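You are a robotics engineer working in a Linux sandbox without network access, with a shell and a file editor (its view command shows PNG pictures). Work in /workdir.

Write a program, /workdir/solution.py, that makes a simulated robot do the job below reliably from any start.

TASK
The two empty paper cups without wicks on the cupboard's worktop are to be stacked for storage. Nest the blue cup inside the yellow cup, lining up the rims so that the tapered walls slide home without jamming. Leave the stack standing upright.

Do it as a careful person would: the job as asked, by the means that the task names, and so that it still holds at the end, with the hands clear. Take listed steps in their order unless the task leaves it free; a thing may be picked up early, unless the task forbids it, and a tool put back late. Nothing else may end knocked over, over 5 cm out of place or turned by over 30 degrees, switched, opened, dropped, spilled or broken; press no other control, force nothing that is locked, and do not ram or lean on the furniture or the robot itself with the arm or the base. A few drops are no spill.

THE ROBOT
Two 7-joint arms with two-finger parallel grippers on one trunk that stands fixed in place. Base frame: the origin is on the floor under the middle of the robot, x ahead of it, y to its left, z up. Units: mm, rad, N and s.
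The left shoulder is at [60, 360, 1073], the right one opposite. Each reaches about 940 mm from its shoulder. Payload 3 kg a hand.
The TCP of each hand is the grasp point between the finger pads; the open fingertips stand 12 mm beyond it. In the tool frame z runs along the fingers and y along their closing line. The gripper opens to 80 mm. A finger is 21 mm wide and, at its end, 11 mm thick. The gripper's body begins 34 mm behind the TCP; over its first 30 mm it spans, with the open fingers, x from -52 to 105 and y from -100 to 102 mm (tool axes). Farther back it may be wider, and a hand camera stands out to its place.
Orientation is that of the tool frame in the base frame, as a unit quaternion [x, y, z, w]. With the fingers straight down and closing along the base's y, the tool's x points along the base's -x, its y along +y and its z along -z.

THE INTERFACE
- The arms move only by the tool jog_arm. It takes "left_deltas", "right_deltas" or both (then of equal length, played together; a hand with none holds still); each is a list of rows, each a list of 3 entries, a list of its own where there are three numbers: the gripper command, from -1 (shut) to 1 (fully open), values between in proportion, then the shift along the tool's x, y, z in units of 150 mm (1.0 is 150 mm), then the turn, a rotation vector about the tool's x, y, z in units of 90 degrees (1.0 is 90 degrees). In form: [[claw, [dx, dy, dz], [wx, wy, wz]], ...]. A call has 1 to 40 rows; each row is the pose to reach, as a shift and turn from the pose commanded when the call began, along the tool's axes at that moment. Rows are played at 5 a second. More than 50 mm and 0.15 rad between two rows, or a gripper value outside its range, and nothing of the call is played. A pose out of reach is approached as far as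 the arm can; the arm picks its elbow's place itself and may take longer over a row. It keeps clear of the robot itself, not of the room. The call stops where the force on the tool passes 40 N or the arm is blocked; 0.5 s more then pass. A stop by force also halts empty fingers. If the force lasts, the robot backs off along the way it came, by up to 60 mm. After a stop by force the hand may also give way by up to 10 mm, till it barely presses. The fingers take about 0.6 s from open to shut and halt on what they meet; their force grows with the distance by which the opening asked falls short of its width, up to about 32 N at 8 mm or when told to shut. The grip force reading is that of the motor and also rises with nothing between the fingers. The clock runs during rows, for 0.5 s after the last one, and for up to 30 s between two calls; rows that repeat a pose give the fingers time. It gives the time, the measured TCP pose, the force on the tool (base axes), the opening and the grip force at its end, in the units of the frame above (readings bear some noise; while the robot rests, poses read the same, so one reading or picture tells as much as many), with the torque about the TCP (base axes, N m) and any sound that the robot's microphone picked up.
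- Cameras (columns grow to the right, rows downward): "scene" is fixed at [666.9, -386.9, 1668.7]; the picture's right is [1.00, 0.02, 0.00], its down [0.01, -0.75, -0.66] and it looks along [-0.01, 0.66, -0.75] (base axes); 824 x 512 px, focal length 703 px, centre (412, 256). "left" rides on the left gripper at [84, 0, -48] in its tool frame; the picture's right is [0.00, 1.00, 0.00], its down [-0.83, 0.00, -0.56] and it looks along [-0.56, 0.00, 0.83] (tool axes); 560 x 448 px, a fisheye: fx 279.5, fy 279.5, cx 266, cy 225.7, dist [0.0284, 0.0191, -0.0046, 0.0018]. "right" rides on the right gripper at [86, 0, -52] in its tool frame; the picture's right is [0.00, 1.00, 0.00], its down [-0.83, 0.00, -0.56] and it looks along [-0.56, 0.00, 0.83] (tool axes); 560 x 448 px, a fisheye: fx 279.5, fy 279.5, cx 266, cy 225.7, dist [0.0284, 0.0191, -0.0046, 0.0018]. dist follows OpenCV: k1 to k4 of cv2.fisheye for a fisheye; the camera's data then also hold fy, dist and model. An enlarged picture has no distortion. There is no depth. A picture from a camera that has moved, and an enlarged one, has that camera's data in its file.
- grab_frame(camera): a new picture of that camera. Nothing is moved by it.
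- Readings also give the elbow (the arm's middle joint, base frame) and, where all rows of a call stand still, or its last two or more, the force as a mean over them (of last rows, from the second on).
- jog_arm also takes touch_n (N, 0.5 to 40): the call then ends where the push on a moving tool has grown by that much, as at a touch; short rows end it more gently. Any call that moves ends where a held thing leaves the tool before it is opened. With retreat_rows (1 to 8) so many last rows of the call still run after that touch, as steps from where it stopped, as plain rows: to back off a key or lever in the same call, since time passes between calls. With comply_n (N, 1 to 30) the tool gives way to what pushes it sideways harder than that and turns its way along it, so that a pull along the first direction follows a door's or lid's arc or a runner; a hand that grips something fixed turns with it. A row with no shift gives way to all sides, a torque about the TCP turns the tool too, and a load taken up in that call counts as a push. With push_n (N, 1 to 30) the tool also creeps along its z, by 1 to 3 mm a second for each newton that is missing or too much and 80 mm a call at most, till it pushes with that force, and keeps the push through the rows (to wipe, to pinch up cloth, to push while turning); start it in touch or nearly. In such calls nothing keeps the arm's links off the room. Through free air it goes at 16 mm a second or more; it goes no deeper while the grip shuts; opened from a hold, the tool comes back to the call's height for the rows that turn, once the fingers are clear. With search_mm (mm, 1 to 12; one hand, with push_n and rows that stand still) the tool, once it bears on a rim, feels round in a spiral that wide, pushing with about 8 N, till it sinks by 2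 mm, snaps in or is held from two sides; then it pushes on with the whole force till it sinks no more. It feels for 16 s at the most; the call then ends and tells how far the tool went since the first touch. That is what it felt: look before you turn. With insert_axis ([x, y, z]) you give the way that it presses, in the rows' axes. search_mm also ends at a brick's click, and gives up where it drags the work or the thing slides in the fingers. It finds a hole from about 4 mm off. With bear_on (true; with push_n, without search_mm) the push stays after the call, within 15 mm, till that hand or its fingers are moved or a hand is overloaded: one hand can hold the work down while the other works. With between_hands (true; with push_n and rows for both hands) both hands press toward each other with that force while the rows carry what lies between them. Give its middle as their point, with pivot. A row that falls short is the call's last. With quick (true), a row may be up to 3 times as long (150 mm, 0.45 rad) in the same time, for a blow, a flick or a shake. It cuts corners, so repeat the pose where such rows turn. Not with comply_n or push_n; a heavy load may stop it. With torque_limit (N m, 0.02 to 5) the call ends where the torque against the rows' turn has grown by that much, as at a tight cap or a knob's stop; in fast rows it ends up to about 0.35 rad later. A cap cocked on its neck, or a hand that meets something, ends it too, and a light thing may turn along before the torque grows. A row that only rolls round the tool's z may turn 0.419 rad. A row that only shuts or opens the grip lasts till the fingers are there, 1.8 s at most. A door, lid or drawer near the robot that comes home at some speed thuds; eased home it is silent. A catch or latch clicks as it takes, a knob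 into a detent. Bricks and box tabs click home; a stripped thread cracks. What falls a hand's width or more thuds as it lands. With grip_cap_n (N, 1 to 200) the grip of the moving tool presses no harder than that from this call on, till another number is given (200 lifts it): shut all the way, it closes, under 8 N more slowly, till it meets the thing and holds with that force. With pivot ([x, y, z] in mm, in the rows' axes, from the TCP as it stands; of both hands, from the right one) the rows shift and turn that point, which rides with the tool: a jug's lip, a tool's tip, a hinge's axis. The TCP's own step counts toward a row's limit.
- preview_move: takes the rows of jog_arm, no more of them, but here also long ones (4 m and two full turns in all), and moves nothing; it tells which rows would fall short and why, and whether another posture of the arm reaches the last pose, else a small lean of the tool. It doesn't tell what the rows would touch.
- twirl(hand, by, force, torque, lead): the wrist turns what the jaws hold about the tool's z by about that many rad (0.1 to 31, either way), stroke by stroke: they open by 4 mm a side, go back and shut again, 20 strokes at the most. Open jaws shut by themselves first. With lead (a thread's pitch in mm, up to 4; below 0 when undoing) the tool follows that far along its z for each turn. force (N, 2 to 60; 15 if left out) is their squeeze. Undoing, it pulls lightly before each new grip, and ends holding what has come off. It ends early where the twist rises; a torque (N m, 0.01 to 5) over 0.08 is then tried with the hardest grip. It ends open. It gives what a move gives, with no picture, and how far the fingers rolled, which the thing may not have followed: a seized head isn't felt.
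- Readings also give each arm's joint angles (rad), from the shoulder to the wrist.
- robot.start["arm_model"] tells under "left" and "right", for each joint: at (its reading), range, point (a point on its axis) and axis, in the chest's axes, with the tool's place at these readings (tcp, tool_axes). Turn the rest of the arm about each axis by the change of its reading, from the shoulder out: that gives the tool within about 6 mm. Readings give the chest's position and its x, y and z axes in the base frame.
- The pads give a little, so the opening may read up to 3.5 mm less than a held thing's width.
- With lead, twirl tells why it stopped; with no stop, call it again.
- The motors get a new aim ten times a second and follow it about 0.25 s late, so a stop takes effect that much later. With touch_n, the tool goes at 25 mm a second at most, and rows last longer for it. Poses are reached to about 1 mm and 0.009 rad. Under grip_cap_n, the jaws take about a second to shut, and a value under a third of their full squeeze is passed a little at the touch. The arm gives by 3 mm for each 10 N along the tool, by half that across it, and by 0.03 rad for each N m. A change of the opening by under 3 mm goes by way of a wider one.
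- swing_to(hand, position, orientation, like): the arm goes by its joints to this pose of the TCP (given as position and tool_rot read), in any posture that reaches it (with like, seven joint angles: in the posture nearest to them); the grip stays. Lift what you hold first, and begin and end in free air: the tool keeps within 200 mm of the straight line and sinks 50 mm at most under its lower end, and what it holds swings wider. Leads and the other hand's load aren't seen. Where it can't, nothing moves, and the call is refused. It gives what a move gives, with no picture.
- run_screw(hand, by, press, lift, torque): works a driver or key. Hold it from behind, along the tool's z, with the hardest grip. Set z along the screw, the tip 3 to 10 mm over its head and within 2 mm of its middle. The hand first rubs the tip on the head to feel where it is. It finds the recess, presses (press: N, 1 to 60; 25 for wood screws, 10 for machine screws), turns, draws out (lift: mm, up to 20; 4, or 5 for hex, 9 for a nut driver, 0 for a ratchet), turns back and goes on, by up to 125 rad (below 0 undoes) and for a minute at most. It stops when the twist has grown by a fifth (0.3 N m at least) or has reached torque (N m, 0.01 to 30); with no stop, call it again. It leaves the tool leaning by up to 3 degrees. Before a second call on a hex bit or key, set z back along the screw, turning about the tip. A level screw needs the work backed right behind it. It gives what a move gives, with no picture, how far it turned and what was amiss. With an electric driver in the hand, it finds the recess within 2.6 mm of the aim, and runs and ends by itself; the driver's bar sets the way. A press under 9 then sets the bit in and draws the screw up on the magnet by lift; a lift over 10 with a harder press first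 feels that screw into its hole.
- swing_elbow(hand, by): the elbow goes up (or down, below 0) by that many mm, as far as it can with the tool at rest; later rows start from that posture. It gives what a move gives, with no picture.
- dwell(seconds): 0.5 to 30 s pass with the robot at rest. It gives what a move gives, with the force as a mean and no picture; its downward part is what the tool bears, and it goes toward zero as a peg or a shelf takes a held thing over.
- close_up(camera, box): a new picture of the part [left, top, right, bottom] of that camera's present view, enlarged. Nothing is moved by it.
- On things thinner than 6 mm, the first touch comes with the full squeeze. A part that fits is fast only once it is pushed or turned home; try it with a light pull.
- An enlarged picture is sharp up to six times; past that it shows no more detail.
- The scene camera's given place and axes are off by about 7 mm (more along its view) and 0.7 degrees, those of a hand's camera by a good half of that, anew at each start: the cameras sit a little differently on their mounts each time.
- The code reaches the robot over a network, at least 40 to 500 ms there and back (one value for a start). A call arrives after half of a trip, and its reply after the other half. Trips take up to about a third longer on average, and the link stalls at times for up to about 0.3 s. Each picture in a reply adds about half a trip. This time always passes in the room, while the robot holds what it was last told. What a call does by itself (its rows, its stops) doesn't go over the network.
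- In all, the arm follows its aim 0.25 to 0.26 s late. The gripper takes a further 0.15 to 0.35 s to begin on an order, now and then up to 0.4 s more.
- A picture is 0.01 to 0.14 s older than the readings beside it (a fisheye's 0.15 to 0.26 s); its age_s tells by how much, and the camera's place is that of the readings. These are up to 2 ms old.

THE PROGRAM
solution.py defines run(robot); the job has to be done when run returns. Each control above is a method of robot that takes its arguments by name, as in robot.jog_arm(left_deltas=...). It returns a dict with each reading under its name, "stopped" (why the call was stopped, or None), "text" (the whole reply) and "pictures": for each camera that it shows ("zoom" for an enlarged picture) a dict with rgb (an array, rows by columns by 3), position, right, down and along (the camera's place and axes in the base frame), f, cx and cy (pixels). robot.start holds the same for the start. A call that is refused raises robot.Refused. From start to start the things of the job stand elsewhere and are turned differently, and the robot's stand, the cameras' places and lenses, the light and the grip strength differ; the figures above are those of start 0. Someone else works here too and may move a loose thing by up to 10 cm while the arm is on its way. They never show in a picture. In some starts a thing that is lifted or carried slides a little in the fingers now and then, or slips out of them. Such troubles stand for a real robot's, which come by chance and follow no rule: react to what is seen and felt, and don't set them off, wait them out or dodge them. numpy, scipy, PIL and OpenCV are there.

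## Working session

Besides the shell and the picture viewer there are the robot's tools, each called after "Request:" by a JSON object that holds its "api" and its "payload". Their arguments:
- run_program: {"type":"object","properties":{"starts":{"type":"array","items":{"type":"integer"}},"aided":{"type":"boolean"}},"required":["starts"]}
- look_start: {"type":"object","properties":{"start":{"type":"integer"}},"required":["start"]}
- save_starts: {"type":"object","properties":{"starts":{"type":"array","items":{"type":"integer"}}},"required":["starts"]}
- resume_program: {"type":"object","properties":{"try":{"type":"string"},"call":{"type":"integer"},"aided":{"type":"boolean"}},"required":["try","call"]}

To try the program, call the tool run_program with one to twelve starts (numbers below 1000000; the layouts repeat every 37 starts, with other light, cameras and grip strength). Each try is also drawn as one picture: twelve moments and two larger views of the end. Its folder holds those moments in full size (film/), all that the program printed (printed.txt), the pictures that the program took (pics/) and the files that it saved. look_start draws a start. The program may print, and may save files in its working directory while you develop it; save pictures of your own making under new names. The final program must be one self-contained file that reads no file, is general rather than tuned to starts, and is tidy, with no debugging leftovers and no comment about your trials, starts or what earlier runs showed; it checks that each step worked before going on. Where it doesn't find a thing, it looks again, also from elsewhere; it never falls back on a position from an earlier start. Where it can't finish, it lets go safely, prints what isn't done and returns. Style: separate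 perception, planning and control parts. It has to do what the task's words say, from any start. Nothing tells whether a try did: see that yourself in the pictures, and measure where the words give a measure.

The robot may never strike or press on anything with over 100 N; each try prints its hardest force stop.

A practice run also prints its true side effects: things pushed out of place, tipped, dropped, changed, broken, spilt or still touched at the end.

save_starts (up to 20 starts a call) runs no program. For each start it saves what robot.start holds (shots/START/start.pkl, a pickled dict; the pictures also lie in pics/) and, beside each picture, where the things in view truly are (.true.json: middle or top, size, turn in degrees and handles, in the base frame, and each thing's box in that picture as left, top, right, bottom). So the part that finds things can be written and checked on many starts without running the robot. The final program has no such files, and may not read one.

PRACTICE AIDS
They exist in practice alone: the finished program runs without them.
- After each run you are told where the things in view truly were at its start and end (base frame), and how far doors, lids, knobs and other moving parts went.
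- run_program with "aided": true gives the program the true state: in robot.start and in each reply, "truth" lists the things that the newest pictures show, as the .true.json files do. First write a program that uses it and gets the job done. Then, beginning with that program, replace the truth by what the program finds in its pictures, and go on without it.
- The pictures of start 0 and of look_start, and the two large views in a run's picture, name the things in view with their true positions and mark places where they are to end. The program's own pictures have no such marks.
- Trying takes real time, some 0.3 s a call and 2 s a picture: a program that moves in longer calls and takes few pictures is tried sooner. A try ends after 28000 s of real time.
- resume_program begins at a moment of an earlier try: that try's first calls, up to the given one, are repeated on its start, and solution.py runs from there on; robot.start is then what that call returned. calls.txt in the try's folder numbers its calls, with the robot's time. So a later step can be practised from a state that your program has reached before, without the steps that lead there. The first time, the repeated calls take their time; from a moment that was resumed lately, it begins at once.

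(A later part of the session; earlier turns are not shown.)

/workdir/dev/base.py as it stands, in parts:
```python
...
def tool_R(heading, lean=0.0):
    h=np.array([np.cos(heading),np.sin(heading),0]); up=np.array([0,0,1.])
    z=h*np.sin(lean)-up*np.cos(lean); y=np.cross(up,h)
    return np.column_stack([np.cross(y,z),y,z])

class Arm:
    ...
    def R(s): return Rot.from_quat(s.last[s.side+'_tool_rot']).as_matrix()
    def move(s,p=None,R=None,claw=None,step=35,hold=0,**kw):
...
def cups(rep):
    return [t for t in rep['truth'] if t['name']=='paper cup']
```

View /workdir/pics/m.png

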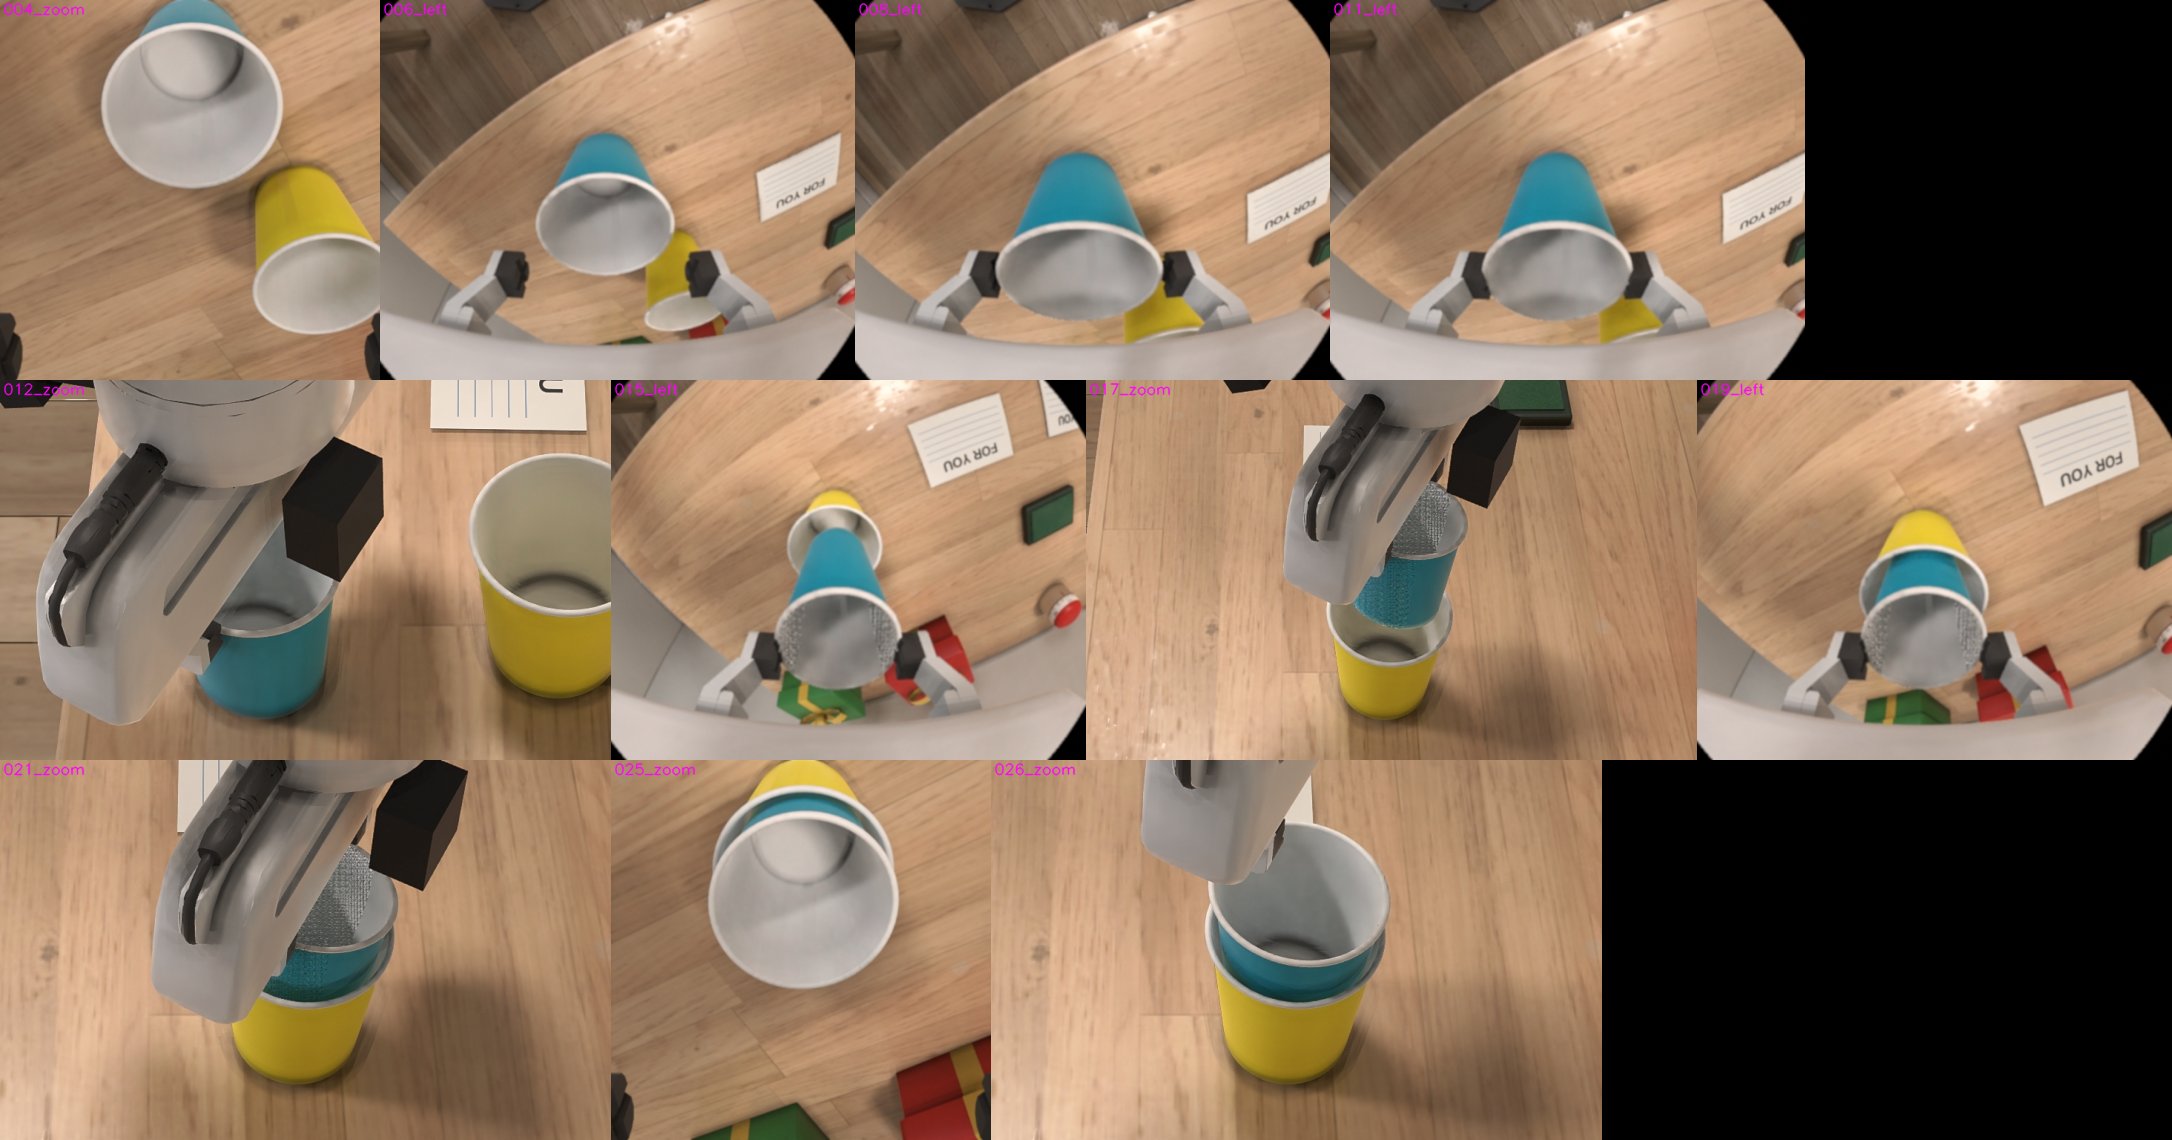

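```bash
cd /workdir; cut -c1-150 runs/002_start0/calls.txt; cat dev/base.py > solution.py; cat >> solution.py <<'EOF'
def show(r): print([(c['centre'],c['tilt'],c['foot_top_z']) for c in cups(r)])
def run(robot):
    a=Arm(robot,'left'); R=tool_R(-0.5)
    y=np.array([730.5,67,991])
    for k in range(3):
        r=robot.dwell(seconds=2); show(r)
    a.last=r
    a.move(y+[0,0,55],R,claw=62/40-1,grip_cap_n=200)
    for z in np.arange(44,18,-2.0):
        r=a.move(y+[0,0,z],R,hold=4); print('   mean',r.get('left_mean force')); show(r)
        if abs(r['left_mean force'][2])>8: break
    robot.close_up(camera='scene',box=[400,280,540,420])
    a.move(y+[0,0,120],R); show(a.last)
    robot.close_up(camera='scene',box=[400,280,540,420])
EOF
```

```text
1 2.0 s jog_arm
2 5.1 s jog_arm
3 5.2 s close_up
4 7.3 s jog_arm
5 7.4 s grab_frame
6 9.5 s jog_arm
7 9.6 s grab_frame
8 13.2 s jog_arm
9 13.3 s grab_frame
10 13.6 s close_up
11 15.8 s jog_arm
12 18.1 s jog_arm
13 18.2 s grab_frame
14 18.4 s close_up
15 21.7 s jog_arm
16 21.8 s grab_frame
17 23.1 s jog_arm
18 23.2 s close_up
19 24.7 s jog_arm
20 25.9 s jog_arm
21 26.0 s close_up
22 26.2 s close_up
```

Request:
{"api": "resume_program", "payload": {"try": "002_start0", "call": 20, "aided": true}}

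```text
start 0: the program ran to its end; ended at 45 s after 13 calls; force stops 0; side effects: none; picture: runs/003_start0/film.png
truly, at the start (base frame, mm): paper cup middle [607.0, 55.0, 950.0], turned -103.0 degrees; spare cup top [730.0, 68.0, 915.0], turned 90.0 degrees; index card middle [715.0, 230.0, 911.0], turned -91.0 degrees; index card middle [715.0, 400.0, 911.0], turned -93.0 degrees; paper cup middle [730.0, 68.0, 950.0], turned 90.0 degrees
truly, at the end (base frame, mm): paper cup middle [730.0, 66.0, 978.0], turned -111.0 degrees; spare cup top [730.0, 66.0, 915.0], turned 91.0 degrees; paper cup middle [730.0, 66.0, 950.0], turned 91.0 degrees; index card middle [715.0, 230.0, 911.0], turned -91.0 degrees; box lid middle [1005.0, 90.0, 982.0], turned -86.0 degrees; gift box middle [1005.0, 90.0, 946.0], turned -86.0 degrees; ink pad middle [850.0, 330.0, 917.0], turned -90.0 degrees; box lid middle [1005.0, -110.0, 982.0], turned -89.0 degrees; gift box middle [1005.0, -110.0, 946.0], turned -89.0 degrees; index card middle [715.0, 400.0, 911.0], turned -93.0 degrees; rubber stamp middle [850.0, 450.0, 942.0], turned -90.0 degrees; dial middle [1030.0, 350.0, 958.0], turned to 0.0 degrees (shut 0.0, open 355.0); kitchen timer middle [1030.0, 350.0, 927.0], turned -90.0 degrees
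truly, parts that move: dial turns from 0 (shut) to 355 (open) degrees: 0 at the start, 0 to 0 on the way, 0 at the end
[([730.0, 67.0, 979.0], 0, [938.0, 1019.0]), ([730.0, 67.0, 950.0], 0, [910.0, 991.0])]
[([730.0, 67.0, 979.0], 0, [938.0, 1019.0]), ([730.0, 67.0, 950.0], 0, [910.0, 991.0])]
[([730.0, 67.0, 979.0], 0, [938.0, 1019.0]), ([730.0, 67.0, 950.0], 0, [910.0, 991.0])]
t 33.6 goal [ 730.5   67.  1046. ] at [ 730.5   67.4 1045.6] ang 0.006 F [-0.6, 0.2, 0.8] w 61.9 gf 0.2 stop None []
t 35.2 goal [ 730.5   67.  1035. ] at [ 731.4   67.3 1035.8] ang 0.005 F [-0.2, 0.2, 0.4] w 61.9 gf 0.1 stop None []
   mean [-0.15, -0.02, -0.37]
[([730.0, 67.0, 979.0], 0, [938.0, 1019.0]), ([730.0, 67.0, 950.0], 0, [910.0, 991.0])]
t 36.9 goal [ 730.5   67.  1033. ] at [ 730.4   65.9 1032.8] ang 0.005 F [0.6, 0.2, 0.2] w 61.9 gf 0.0 stop None []
   mean [-0.06, -0.1, 0.01]
[([730.0, 67.0, 979.0], 0, [938.0, 1019.0]), ([730.0, 67.0, 950.0], 0, [910.0, 991.0])]
t 38.5 goal [ 730.5   67.  1031. ] at [ 730.6   68.2 1031.1] ang 0.004 F [-0.3, -0.4, 0.5] w 61.9 gf 0.6 stop None []
   mean [0.02, -0.04, 0.52]
[([730.0, 68.0, 979.0], 0, [938.0, 1019.0]), ([730.0, 68.0, 950.0], 0, [910.0, 991.0])]
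t 40.1 goal [ 730.5   67.  1029. ] at [ 730.9   66.5 1030.4] ang 0.01 F [0.2, 0.0, 2.9] w 61.9 gf 0.2 stop None []
   mean [-0.31, 0.3, 3.22]
[([730.0, 66.0, 979.0], 0, [938.0, 1020.0]), ([730.0, 67.0, 950.0], 0, [910.0, 991.0])]
t 41.7 goal [ 730.5   67.  1027. ] at [ 731.1   66.6 1030. ] ang 0.006 F [0.4, 1.6, 8.8] w 61.9 gf 0.0 stop None []
   mean [-0.22, 0.86, 7.73]
[([731.0, 66.0, 978.0], 0, [938.0, 1019.0]), ([731.0, 66.0, 950.0], 0, [909.0, 991.0])]
t 43.4 goal [ 730.5   67.  1025. ] at [ 730.5   67.  1029.9] ang 0.01 F [0.9, -0.3, 14.9] w 61.9 gf 0.1 stop None []
   mean [0.35, -0.07, 14.94]
[([730.0, 66.0, 978.0], 0, [937.0, 1018.0]), ([730.0, 66.0, 950.0], 0, [909.0, 991.0])]
t 44.8 goal [ 730.5   67.  1111. ] at [ 728.9   66.9 1100. ] ang 0.009 F [0.7, 0.5, -0.6] w 61.9 gf 0.0 stop None []
[([730.0, 66.0, 978.0], 0, [938.0, 1019.0]), ([730.0, 66.0, 950.0], 0, [910.0, 991.0])]
```

```bash
cd /workdir; python3 -c "
import cv2
im=cv2.imread('runs/003_start0/film.png'); print(im.shape)
a=cv2.resize(im[800:940,300:640],None,fx=3,fy=3,interpolation=cv2.INTER_CUBIC)
b=cv2.resize(im[800:940,900:1240],None,fx=3,fy=3,interpolation=cv2.INTER_CUBIC)
cv2.imwrite('pics/m.png',cv2.vconcat([a,b]))"
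```

```text
(1000, 1280, 3)
```

View /workdir/pics/m.png

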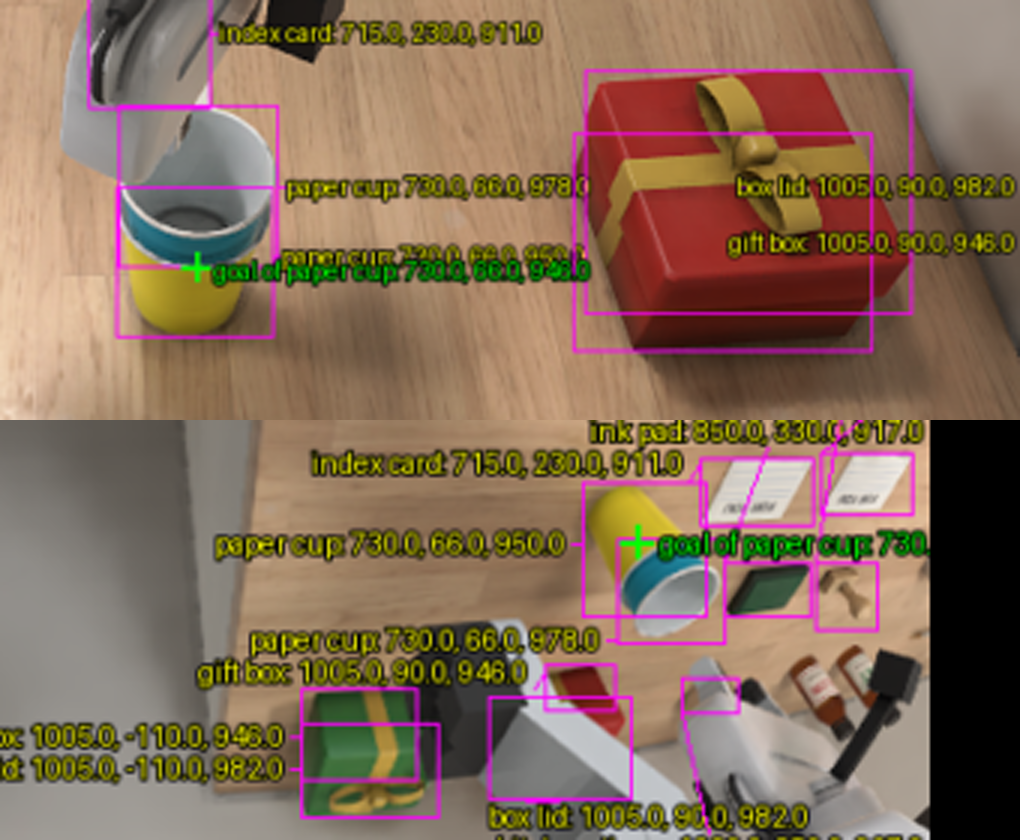

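```bash
cd /workdir; cat dev/base.py > solution.py; cat >> solution.py <<'EOF'
def show(r): print('      ',[(c['centre'],c['tilt'],c['yaw'],c['foot_top_z']) for c in cups(r)])
def run(robot):
    a=Arm(robot,'left'); R=tool_R(-0.5)
    y=np.array([730.5,67,991])
    a.move(y+[0,0,60],R,claw=1,grip_cap_n=200)
    for turn,w in ((0.1,68),(0.2,66),(0.3,64),(0.15,62),(0.25,66)):
        print('---',turn,w)
        a.move(y+[0,0,24],R,step=15)
        a.move(claw=w/40-1,hold=3); show(a.last)
        a.move(y+[0,0,50],R,step=15); show(a.last)
        R2=tool_R(-0.5+turn)
        a.move(y+[0,0,50],R2)
        a.move(y+[0,0,15],R2,step=4,touch_n=2.0); show(a.last)
        a.move(claw=1,hold=4); show(a.last)
        a.move(y+[0,0,60],R2); show(a.last)
        a.move(y+[0,0,60],R)
EOF
```

```text
(no output)
```

Request:
{"api": "resume_program", "payload": {"try": "002_start0", "call": 20, "aided": true}}

```text
start 0: the program ran to its end; ended at 82 s after 41 calls; force stops 0; side effects: none; picture: runs/004_start0/film.png
truly, at the start (base frame, mm): paper cup middle [607.0, 55.0, 950.0], turned -103.0 degrees; spare cup top [730.0, 68.0, 915.0], turned 90.0 degrees; index card middle [715.0, 230.0, 911.0], turned -91.0 degrees; index card middle [715.0, 400.0, 911.0], turned -93.0 degrees; paper cup middle [730.0, 68.0, 950.0], turned 90.0 degrees
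truly, at the end (base frame, mm): paper cup middle [728.0, 68.0, 984.0], turned -56.0 degrees; spare cup top [728.0, 68.0, 915.0], turned 92.0 degrees; paper cup middle [728.0, 68.0, 950.0], turned 92.0 degrees; index card middle [715.0, 230.0, 911.0], turned -91.0 degrees; box lid middle [1005.0, 90.0, 982.0], turned -86.0 degrees; gift box middle [1005.0, 90.0, 946.0], turned -86.0 degrees; ink pad middle [850.0, 330.0, 917.0], turned -90.0 degrees; box lid middle [1005.0, -110.0, 982.0], turned -89.0 degrees; gift box middle [1005.0, -110.0, 946.0], turned -89.0 degrees; index card middle [715.0, 400.0, 911.0], turned -93.0 degrees; rubber stamp middle [850.0, 450.0, 942.0], turned -90.0 degrees; dial middle [1030.0, 350.0, 958.0], turned to 0.0 degrees (shut 0.0, open 355.0); kitchen timer middle [1030.0, 350.0, 927.0], turned -90.0 degrees
truly, parts that move: dial turns from 0 (shut) to 355 (open) degrees: 0 at the start, 0 to 0 on the way, 0 at the end
.5 gf 6.1 stop stopped in row 9 (left hand): the force on the tool changed by as much as was asked; the commanded pose now lies on the row's line, as far along as the tool got []
       [([728.0, 68.0, 981.0], 0, -70.0, [940.0, 1022.0]), ([728.0, 68.0, 951.0], 0, 92.0, [910.0, 991.0])]
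t 68.6 goal [ 730.6   66.4 1012.6] at [ 730.6   66.4 1012.7] ang 0.0 F [-0.6, -0.2, -1.1] w 79.9 gf 0.0 stop None []
       [([728.0, 68.0, 981.0], 0, -70.0, [940.0, 1021.0]), ([728.0, 68.0, 950.0], 0, 92.0, [910.0, 991.0])]
t 69.7 goal [ 730.5   67.  1051. ] at [ 731.8   66.6 1050.2] ang 0.01 F [0.1, 0.1, -0.6] w 79.9 gf 0.0 stop None []
       [([728.0, 68.0, 981.0], 0, -70.0, [940.0, 1021.0]), ([728.0, 68.0, 950.0], 0, 92.0, [910.0, 991.0])]
t 70.9 goal [ 730.5   67.  1051. ] at [ 729.7   68.4 1052. ] ang 0.004 F [-0.6, 0.6, -1.0] w 79.9 gf 0.1 stop None []
--- 0.25 66
t 72.1 goal [ 730.5   67.  1015. ] at [ 729.7   66.8 1015.8] ang 0.003 F [-0.3, -0.7, 0.0] w 79.9 gf 0.1 stop None []
t 74.0 goal [ 729.7   66.8 1015.8] at [ 729.7   66.9 1015.6] ang 0.0 F [-0.6, 0.1, -0.2] w 67.4 gf 4.4 stop None []
       [([728.0, 68.0, 981.0], 0, -70.0, [940.0, 1021.0]), ([728.0, 68.0, 950.0], 0, 92.0, [910.0, 991.0])]
t 75.1 goal [ 730.5   67.  1041. ] at [ 730.5   67.  1041.1] ang 0.006 F [-0.1, -0.4, 0.5] w 66.4 gf 1.1 stop None []
       [([728.0, 69.0, 1007.0], 1, -70.0, [966.0, 1048.0]), ([728.0, 68.0, 950.0], 0, 92.0, [910.0, 991.0])]
t 76.3 goal [ 730.5   67.  1041. ] at [ 731.2   67.6 1040.3] ang 0.004 F [0.9, -0.1, 0.6] w 66.4 gf 1.6 stop None []
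t 78.5 goal [ 730.5   67.  1006. ] at [ 730.2   67.2 1017.4] ang 0.002 F [0.2, 0.5, 0.8] w 66.9 gf 2.7 stop stopped in row 8 (left hand): the force on the tool changed by as much as was asked; the commanded pose now lies on the row's line, as far along as the tool got []
       [([728.0, 68.0, 983.0], 0, -56.0, [942.0, 1024.0]), ([728.0, 68.0, 950.0], 0, 92.0, [910.0, 991.0])]
t 80.4 goal [ 730.2   67.2 1017.4] at [ 730.2   67.2 1017.7] ang 0.0 F [0.8, -0.3, -0.1] w 79.7 gf 0.1 stop None []
       [([728.0, 68.0, 984.0], 0, -56.0, [943.0, 1024.0]), ([728.0, 68.0, 950.0], 0, 92.0, [910.0, 991.0])]
t 81.2 goal [ 730.5   67.  1051. ] at [ 731.2   66.6 1050.4] ang 0.002 F [-0.5, 0.3, -1.6] w 79.7 gf 0.1 stop None []
       [([728.0, 68.0, 984.0], 0, -56.0, [943.0, 1024.0]), ([728.0, 68.0, 950.0], 0, 92.0, [910.0, 991.0])]
t 82.4 goal [ 730.5   67.  1051. ] at [ 730.1   67.4 1051.3] ang 0.008 F [0.3, -0.1, -0.6] w 79.7 gf 0.0 stop None []
```

```bash
cd /workdir; cut -c1-150 runs/004_start0/printed.txt | sed -e 's/goal \[[^]]*\]//' -e 's/stop None \[\]//' | awk '/---/{n=0} {n++; if(n==1||n==3||n==5||n==6||n==8||n==9||n==13)print}'
```

```text
t 25.2  at [ 730.3   67.4 1051. ] ang 0.006 F [0.2, 0.1, 0.8] w 79.6 gf 0.0 
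--- 0.1 68
t 28.3  at [ 732.2   67.6 1015.3] ang 0.0 F [-0.5, 0.0, 1.0] w 68.2 gf 0.8 stop stopped in row 4 (left hand): the held thin
t 29.3  at [ 730.9   67.8 1039.9] ang 0.005 F [0.5, 0.2, 0.0] w 68.1 gf 0.6 
       [([729.0, 68.0, 1003.0], 0, -111.0, [963.0, 1044.0]), ([730.0, 68.0, 950.0], 0, 91.0, [910.0, 991.0])]
t 32.4  at [ 728.9   67.  1017.4] ang 0.003 F [0.6, 0.2, 0.1] w 69.7 gf 6.2 stop stopped in row 8 (left hand): the force on
       [([727.0, 67.0, 981.0], 0, -106.0, [940.0, 1022.0]), ([727.0, 67.0, 951.0], 0, 93.0, [911.0, 992.0])]
       [([727.0, 67.0, 981.0], 0, -106.0, [941.0, 1021.0]), ([727.0, 67.0, 950.0], 0, 93.0, [910.0, 991.0])]
--- 0.2 66
t 39.1  at [ 731.2   66.5 1015.2] ang 0.0 F [0.0, -0.6, -0.1] w 66.3 gf 1.1 
t 40.1  at [ 729.8   67.2 1041. ] ang 0.006 F [0.0, 0.2, 0.9] w 66.3 gf 0.8 
       [([726.0, 69.0, 1007.0], 1, -107.0, [966.0, 1048.0]), ([727.0, 68.0, 950.0], 0, 93.0, [910.0, 991.0])]
t 43.5  at [ 731.6   67.6 1017.7] ang 0.003 F [-1.2, 0.3, 0.4] w 66.5 gf 1.7 stop stopped in row 8 (left hand): the force o
       [([728.0, 69.0, 984.0], 0, -96.0, [943.0, 1025.0]), ([728.0, 69.0, 950.0], 0, 93.0, [910.0, 991.0])]
       [([728.0, 69.0, 984.0], 0, -95.0, [943.0, 1024.0]), ([728.0, 69.0, 950.0], 0, 93.0, [910.0, 991.0])]
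--- 0.3 64
t 50.4  at [ 731.2   66.  1014.8] ang 0.0 F [0.0, 0.8, -0.1] w 65.0 gf 3.2 
t 51.4  at [ 729.9   67.3 1039.3] ang 0.003 F [0.1, 0.2, -1.3] w 64.4 gf 1.9 
       [([726.0, 69.0, 1008.0], 0, -95.0, [968.0, 1049.0]), ([726.0, 68.0, 950.0], 0, 92.0, [910.0, 991.0])]
t 55.2  at [ 730.7   67.2 1014.8] ang 0.004 F [-0.6, -1.1, -0.8] w 65.0 gf 2.4 stop stopped in row 10 (left hand): the forc
       [([726.0, 68.0, 984.0], 0, -78.0, [943.0, 1024.0]), ([726.0, 68.0, 950.0], 0, 93.0, [910.0, 991.0])]
       [([726.0, 68.0, 984.0], 0, -78.0, [943.0, 1024.0]), ([726.0, 68.0, 950.0], 0, 93.0, [910.0, 991.0])]
--- 0.15 62
t 62.3  at [ 729.2   66.7 1015.3] ang 0.008 F [-1.5, 0.5, -0.8] w 62.4 gf 2.2 
t 63.3  at [ 731.1   66.9 1041.9] ang 0.005 F [0.8, -0.3, 0.3] w 62.4 gf 2.6 
       [([729.0, 68.0, 1010.0], 0, -79.0, [969.0, 1051.0]), ([727.0, 68.0, 950.0], 0, 93.0, [910.0, 991.0])]
t 66.8  at [ 730.6   66.4 1012.6] ang 0.006 F [-0.4, -0.3, -1.1] w 63.5 gf 6.1 stop stopped in row 9 (left hand): the force
       [([728.0, 68.0, 981.0], 0, -70.0, [940.0, 1022.0]), ([728.0, 68.0, 951.0], 0, 92.0, [910.0, 991.0])]
       [([728.0, 68.0, 981.0], 0, -70.0, [940.0, 1021.0]), ([728.0, 68.0, 950.0], 0, 92.0, [910.0, 991.0])]
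--- 0.25 66
t 74.0  at [ 729.7   66.9 1015.6] ang 0.0 F [-0.6, 0.1, -0.2] w 67.4 gf 4.4 
t 75.1  at [ 730.5   67.  1041.1] ang 0.006 F [-0.1, -0.4, 0.5] w 66.4 gf 1.1 
       [([728.0, 69.0, 1007.0], 1, -70.0, [966.0, 1048.0]), ([728.0, 68.0, 950.0], 0, 92.0, [910.0, 991.0])]
t 78.5  at [ 730.2   67.2 1017.4] ang 0.002 F [0.2, 0.5, 0.8] w 66.9 gf 2.7 stop stopped in row 8 (left hand): the force on
       [([728.0, 68.0, 983.0], 0, -56.0, [942.0, 1024.0]), ([728.0, 68.0, 950.0], 0, 92.0, [910.0, 991.0])]
       [([728.0, 68.0, 984.0], 0, -56.0, [943.0, 1024.0]), ([728.0, 68.0, 950.0], 0, 92.0, [910.0, 991.0])]
```

```bash
cd /workdir; python3 -c "
import cv2,numpy as np
a=cv2.imread('shots/0/pics/000_scene.png')[0:120,704:824]; b=cv2.imread('shots/4/pics/000_scene.png')[0:120,550:670];c=cv2.imread('shots/4/pics/000_scene.png')[0:120,700:820]
cv2.imwrite('pics/m.png',cv2.resize(np.hstack([a,b,c]),None,fx=3,fy=3,interpolation=cv2.INTER_CUBIC))"
```

```text
(no output)
```

View /workdir/pics/m.png

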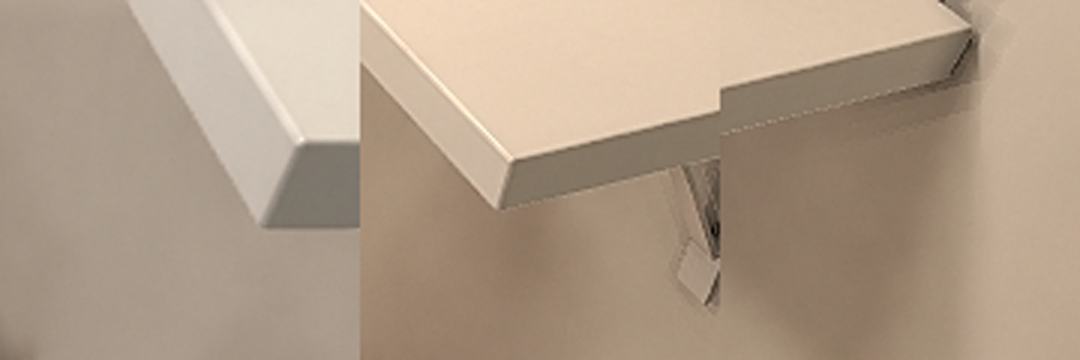

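```bash
cd /workdir; cat > dev/t1.py <<'EOF'
import pickle,json,numpy as np
def ray(i,u,v):
    c=pickle.load(open(f'shots/{i}/start.pkl','rb'))['pictures']['scene']
    d=c['along']+c['right']*(u-c['cx'])/c['f']+c['down']*(v-c['cy'])/c['f']
    return c['position'],d/np.linalg.norm(d)
p0,d0=ray(0,791.3,76); p1,d1=ray(4,596.7,69.7); p1=p1+[0,50,0]
t=np.linalg.lstsq(np.c_[d0,-d1],p1-p0,rcond=None)[0]; P=p0+t[0]*d0; print(P,p1+t[1]*d1)
p,d=ray(4,700+(950-720)/3,79/3); print('wall end',p+d*(P[2]-p[2])/d[2])
for i in range(20):
    T=[]
    for c in('scene','left','right'): T+=json.load(open(f'shots/{i}/pics/000_{c}.true.json'))['things']
    y=[t['top'] for t in T if t['name']=='spare cup'][0]
    b=[t['centre'] for t in T if t['name']=='paper cup' and np.hypot(t['centre'][0]-y[0],t['centre'][1]-y[1])>5][0]
    out=[]
    for s in (360,-360):
        d=max(np.hypot(q[0]-60,q[1]-s) for q in (b,y))
        th=np.radians(np.arange(0,70)); dz=15
        w=np.hypot(d*np.sin(th)-dz*np.cos(th)-207,d*np.cos(th)+dz*np.sin(th)-88)
        out.append((round(d),int(np.argmax(w<700)) if (w<700).any() else None))
    box=[t['centre'][:2] for t in T if t['name']=='gift box']
    print(i,b[:2],y[:2],round(np.hypot(b[0]-y[0],b[1]-y[1])),out,sorted(set(map(tuple,box))))
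EOF
python3 dev/t1.py
```

```text
[ 875.47698985  -44.9109349  1437.08866926] [ 870.77536292  -45.57845284 1431.86899791]
wall end [1074.830998   -106.17809068 1437.08866926]
0 [607.0, 55.0] [730.0, 68.0] 124 [(731, 0), (795, 11)] []
1 [747.0, 161.0] [631.0, -202.0] 381 [(801, 13), (862, 30)] []
2 [871.0, 85.0] [709.0, -126.0] 266 [(856, 28), (925, None)] []
3 [740.0, -5.0] [668.0, -149.0] 161 [(793, 11), (767, 4)] []
4 [871.0, 167.0] [589.0, -171.0] 440 [(834, 21), (967, None)] []
5 [738.0, 124.0] [629.0, -74.0] 226 [(718, 0), (833, 21)] []
6 [752.0, 121.0] [766.0, 31.0] 91 [(779, 7), (843, 24)] []
7 [801.0, 216.0] [777.0, 34.0] 184 [(788, 9), (939, None)] []
8 [789.0, 60.0] [725.0, -158.0] 227 [(843, 24), (841, 24)] []
9 [756.0, 298.0] [652.0, -12.0] 327 [(699, 0), (958, None)] []
10 [555.0, -400.0] [433.0, -359.0] 129 [(907, 48), (497, 0)] []
11 [813.0, -153.0] [805.0, -38.0] 115 [(911, 51), (812, 15)] []
12 [439.0, -346.0] [514.0, -542.0] 210 [(1010, None), (489, 0)] []
13 [571.0, 113.0] [665.0, -81.0] 216 [(749, 0), (696, 0)] [(950.0, -196.0)]
14 [813.0, 53.0] [745.0, -200.0] 262 [(885, 38), (859, 29)] []
15 [614.0, -96.0] [725.0, -156.0] 126 [(842, 24), (696, 0)] []
16 [589.0, -373.0] [410.0, -571.0] 267 [(995, None), (529, 0)] []
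17 [710.0, 121.0] [689.0, -187.0] 309 [(834, 21), (809, 15)] []
18 [826.0, 201.0] [641.0, 100.0] 211 [(782, 8), (949, None)] []
19 [712.0, -323.0] [539.0, -461.0] 221 [(951, None), (653, 0)] [(562.0, -647.0)]
```

```bash
cd /workdir; cat dev/base.py > solution.py; cat >> solution.py <<'EOF'
SH={'left':np.array([60,360,1073.]),'right':np.array([60,-360,1073.])}
def wrist(side,p,R):
    v=p-SH[side]; a=v@R[:,2]; return np.hypot(a-207,np.sqrt(max(v@v-a*a,0))-88)
def box(x,y,z,s=8):
    g=[np.linspace(a,b,int((b-a)/s)+2) for a,b in (x,y,z)]
    return np.stack(np.meshgrid(*g),-1).reshape(-1,3)
HAND=np.vstack([box((-11,11),(40,52),(-12,12)),box((-11,11),(-52,-40),(-12,12)),box((-11,11),(45,66),(-34,-14)),box((-11,11),(-66,-45),(-34,-14)),
  box((-26,26),(-102,102),(-50,-34)),box((68,112),(-20,20),(-80,-38)),box((-52,-20),(-22,22),(-50,-34))])
def clear(p,R,c):
    q=p+HAND@R.T-c
    return np.hypot(np.maximum(np.hypot(q[:,0],q[:,1])-36,0),np.maximum(q[:,2],0)).min()
def radial(side,p): return np.arctan2(p[1]-SH[side][1],p[0]-SH[side][0])
def plan(b,y,sides):
    best=None
    for side in sides:
        for lean in np.radians(np.arange(0,41,5)):
            w2=wrist(side,y+[0,0,100],tool_R(radial(side,y),lean))
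            for dh in np.radians(np.arange(-80,81,10)):
                h=radial(side,b)+dh; R=tool_R(h,lean)
                w1=wrist(side,b+[0,0,100],R)
                c=clear(b-[0,0,6],R,y)
                cost=np.degrees(lean)*0.5+abs(np.degrees(dh))*0.1+max(0,max(w1,w2)-670)*0.5+max(0,max(w1,w2)-700)*10+max(0,22-c)*2+max(0,8-c)*20
                if best is None or cost<best[0]: best=(cost,side,lean,h,w1,w2,c)
    return best
class World:
    def __init__(s,robot): s.r=robot; s.n=0; s.b=s.y=None; s.upd(robot.start)
    def upd(s,rep):
        sp=[t for t in rep['truth'] if t['name']=='spare cup']
        if sp: s.y=np.array(sp[0]['top'][:2]+[991.])
        for c in cups(rep):
            if np.linalg.norm(np.array(c['centre'])-(s.y-[0,0,41]))>6: s.bt=c; s.b=np.array(c['centre'][:2]+[c['foot_top_z'][1]],float)
    def look(s,a,tag,cam=None):
        r=s.r.grab_frame(camera=cam or a.side); s.upd(r); s.n+=1
        r=dict(r); r['arm']={k:v for k,v in a.last.items() if k not in('pictures','truth','text')}; r['side']=a.side
        pickle.dump(r,open(f'v{s.n:02d}_{tag}.pkl','wb'))
        print('LOOK',tag,'blue',s.bt['centre'],s.bt['tilt'],'rel',(np.array(s.bt['centre'])-a.p).round(1),'yellow',s.y)
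def run(robot):
    W=World(robot); pl=plan(W.b,W.y,SH); print('PLAN',pl); _,side,lean,h,*_=pl
    oth='left' if side=='right' else 'right'; sg=1 if oth=='left' else -1
    o=Arm(robot,oth); o.move([400,sg*420,1280],step=45)
    a=Arm(robot,side); a.last=o.last
    for k in range(4):
        b=W.b.copy(); _,side,lean,h,*_=plan(W.b,W.y,[side]); R=tool_R(h,lean)
        a.move(b-R[:,2]*75,R,step=40); W.look(a,'hover')
        if np.linalg.norm(W.b-b)<4: break
    a.move(b-R[:,2]*30,R); W.look(a,'near')
    a.move(b-[0,0,6],R,step=8,touch_n=3)
    a.move(claw=63/40-1,hold=3); W.look(a,'grip')
    a.move(b+[0,0,100],R,step=25); W.look(a,'lift')
    for k in range(4):
        y=W.y.copy(); R=tool_R(radial(side,y),lean)
        a.move(y+[0,0,100],R,step=25); W.look(a,'over')
        if np.linalg.norm(W.y-y)<4: break
    if W.b[2]<1050:
        W.look(a,'lost','scene'); robot.dwell(seconds=3); W.look(a,'lost'); print('LOST'); return
    off=W.y-W.b; off[2]=0
    p=a.p+off
    a.move([p[0],p[1],991+50],R,step=10,touch_n=2); W.look(a,'in')
    a.move([p[0],p[1],991+15],R,step=4,touch_n=2); W.look(a,'seat')
    a.move(claw=1,hold=3); W.look(a,'open')
    a.move(a.p-R[:,2]*70,R); W.look(a,'end')
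EOF
```

```text
(no output)
```

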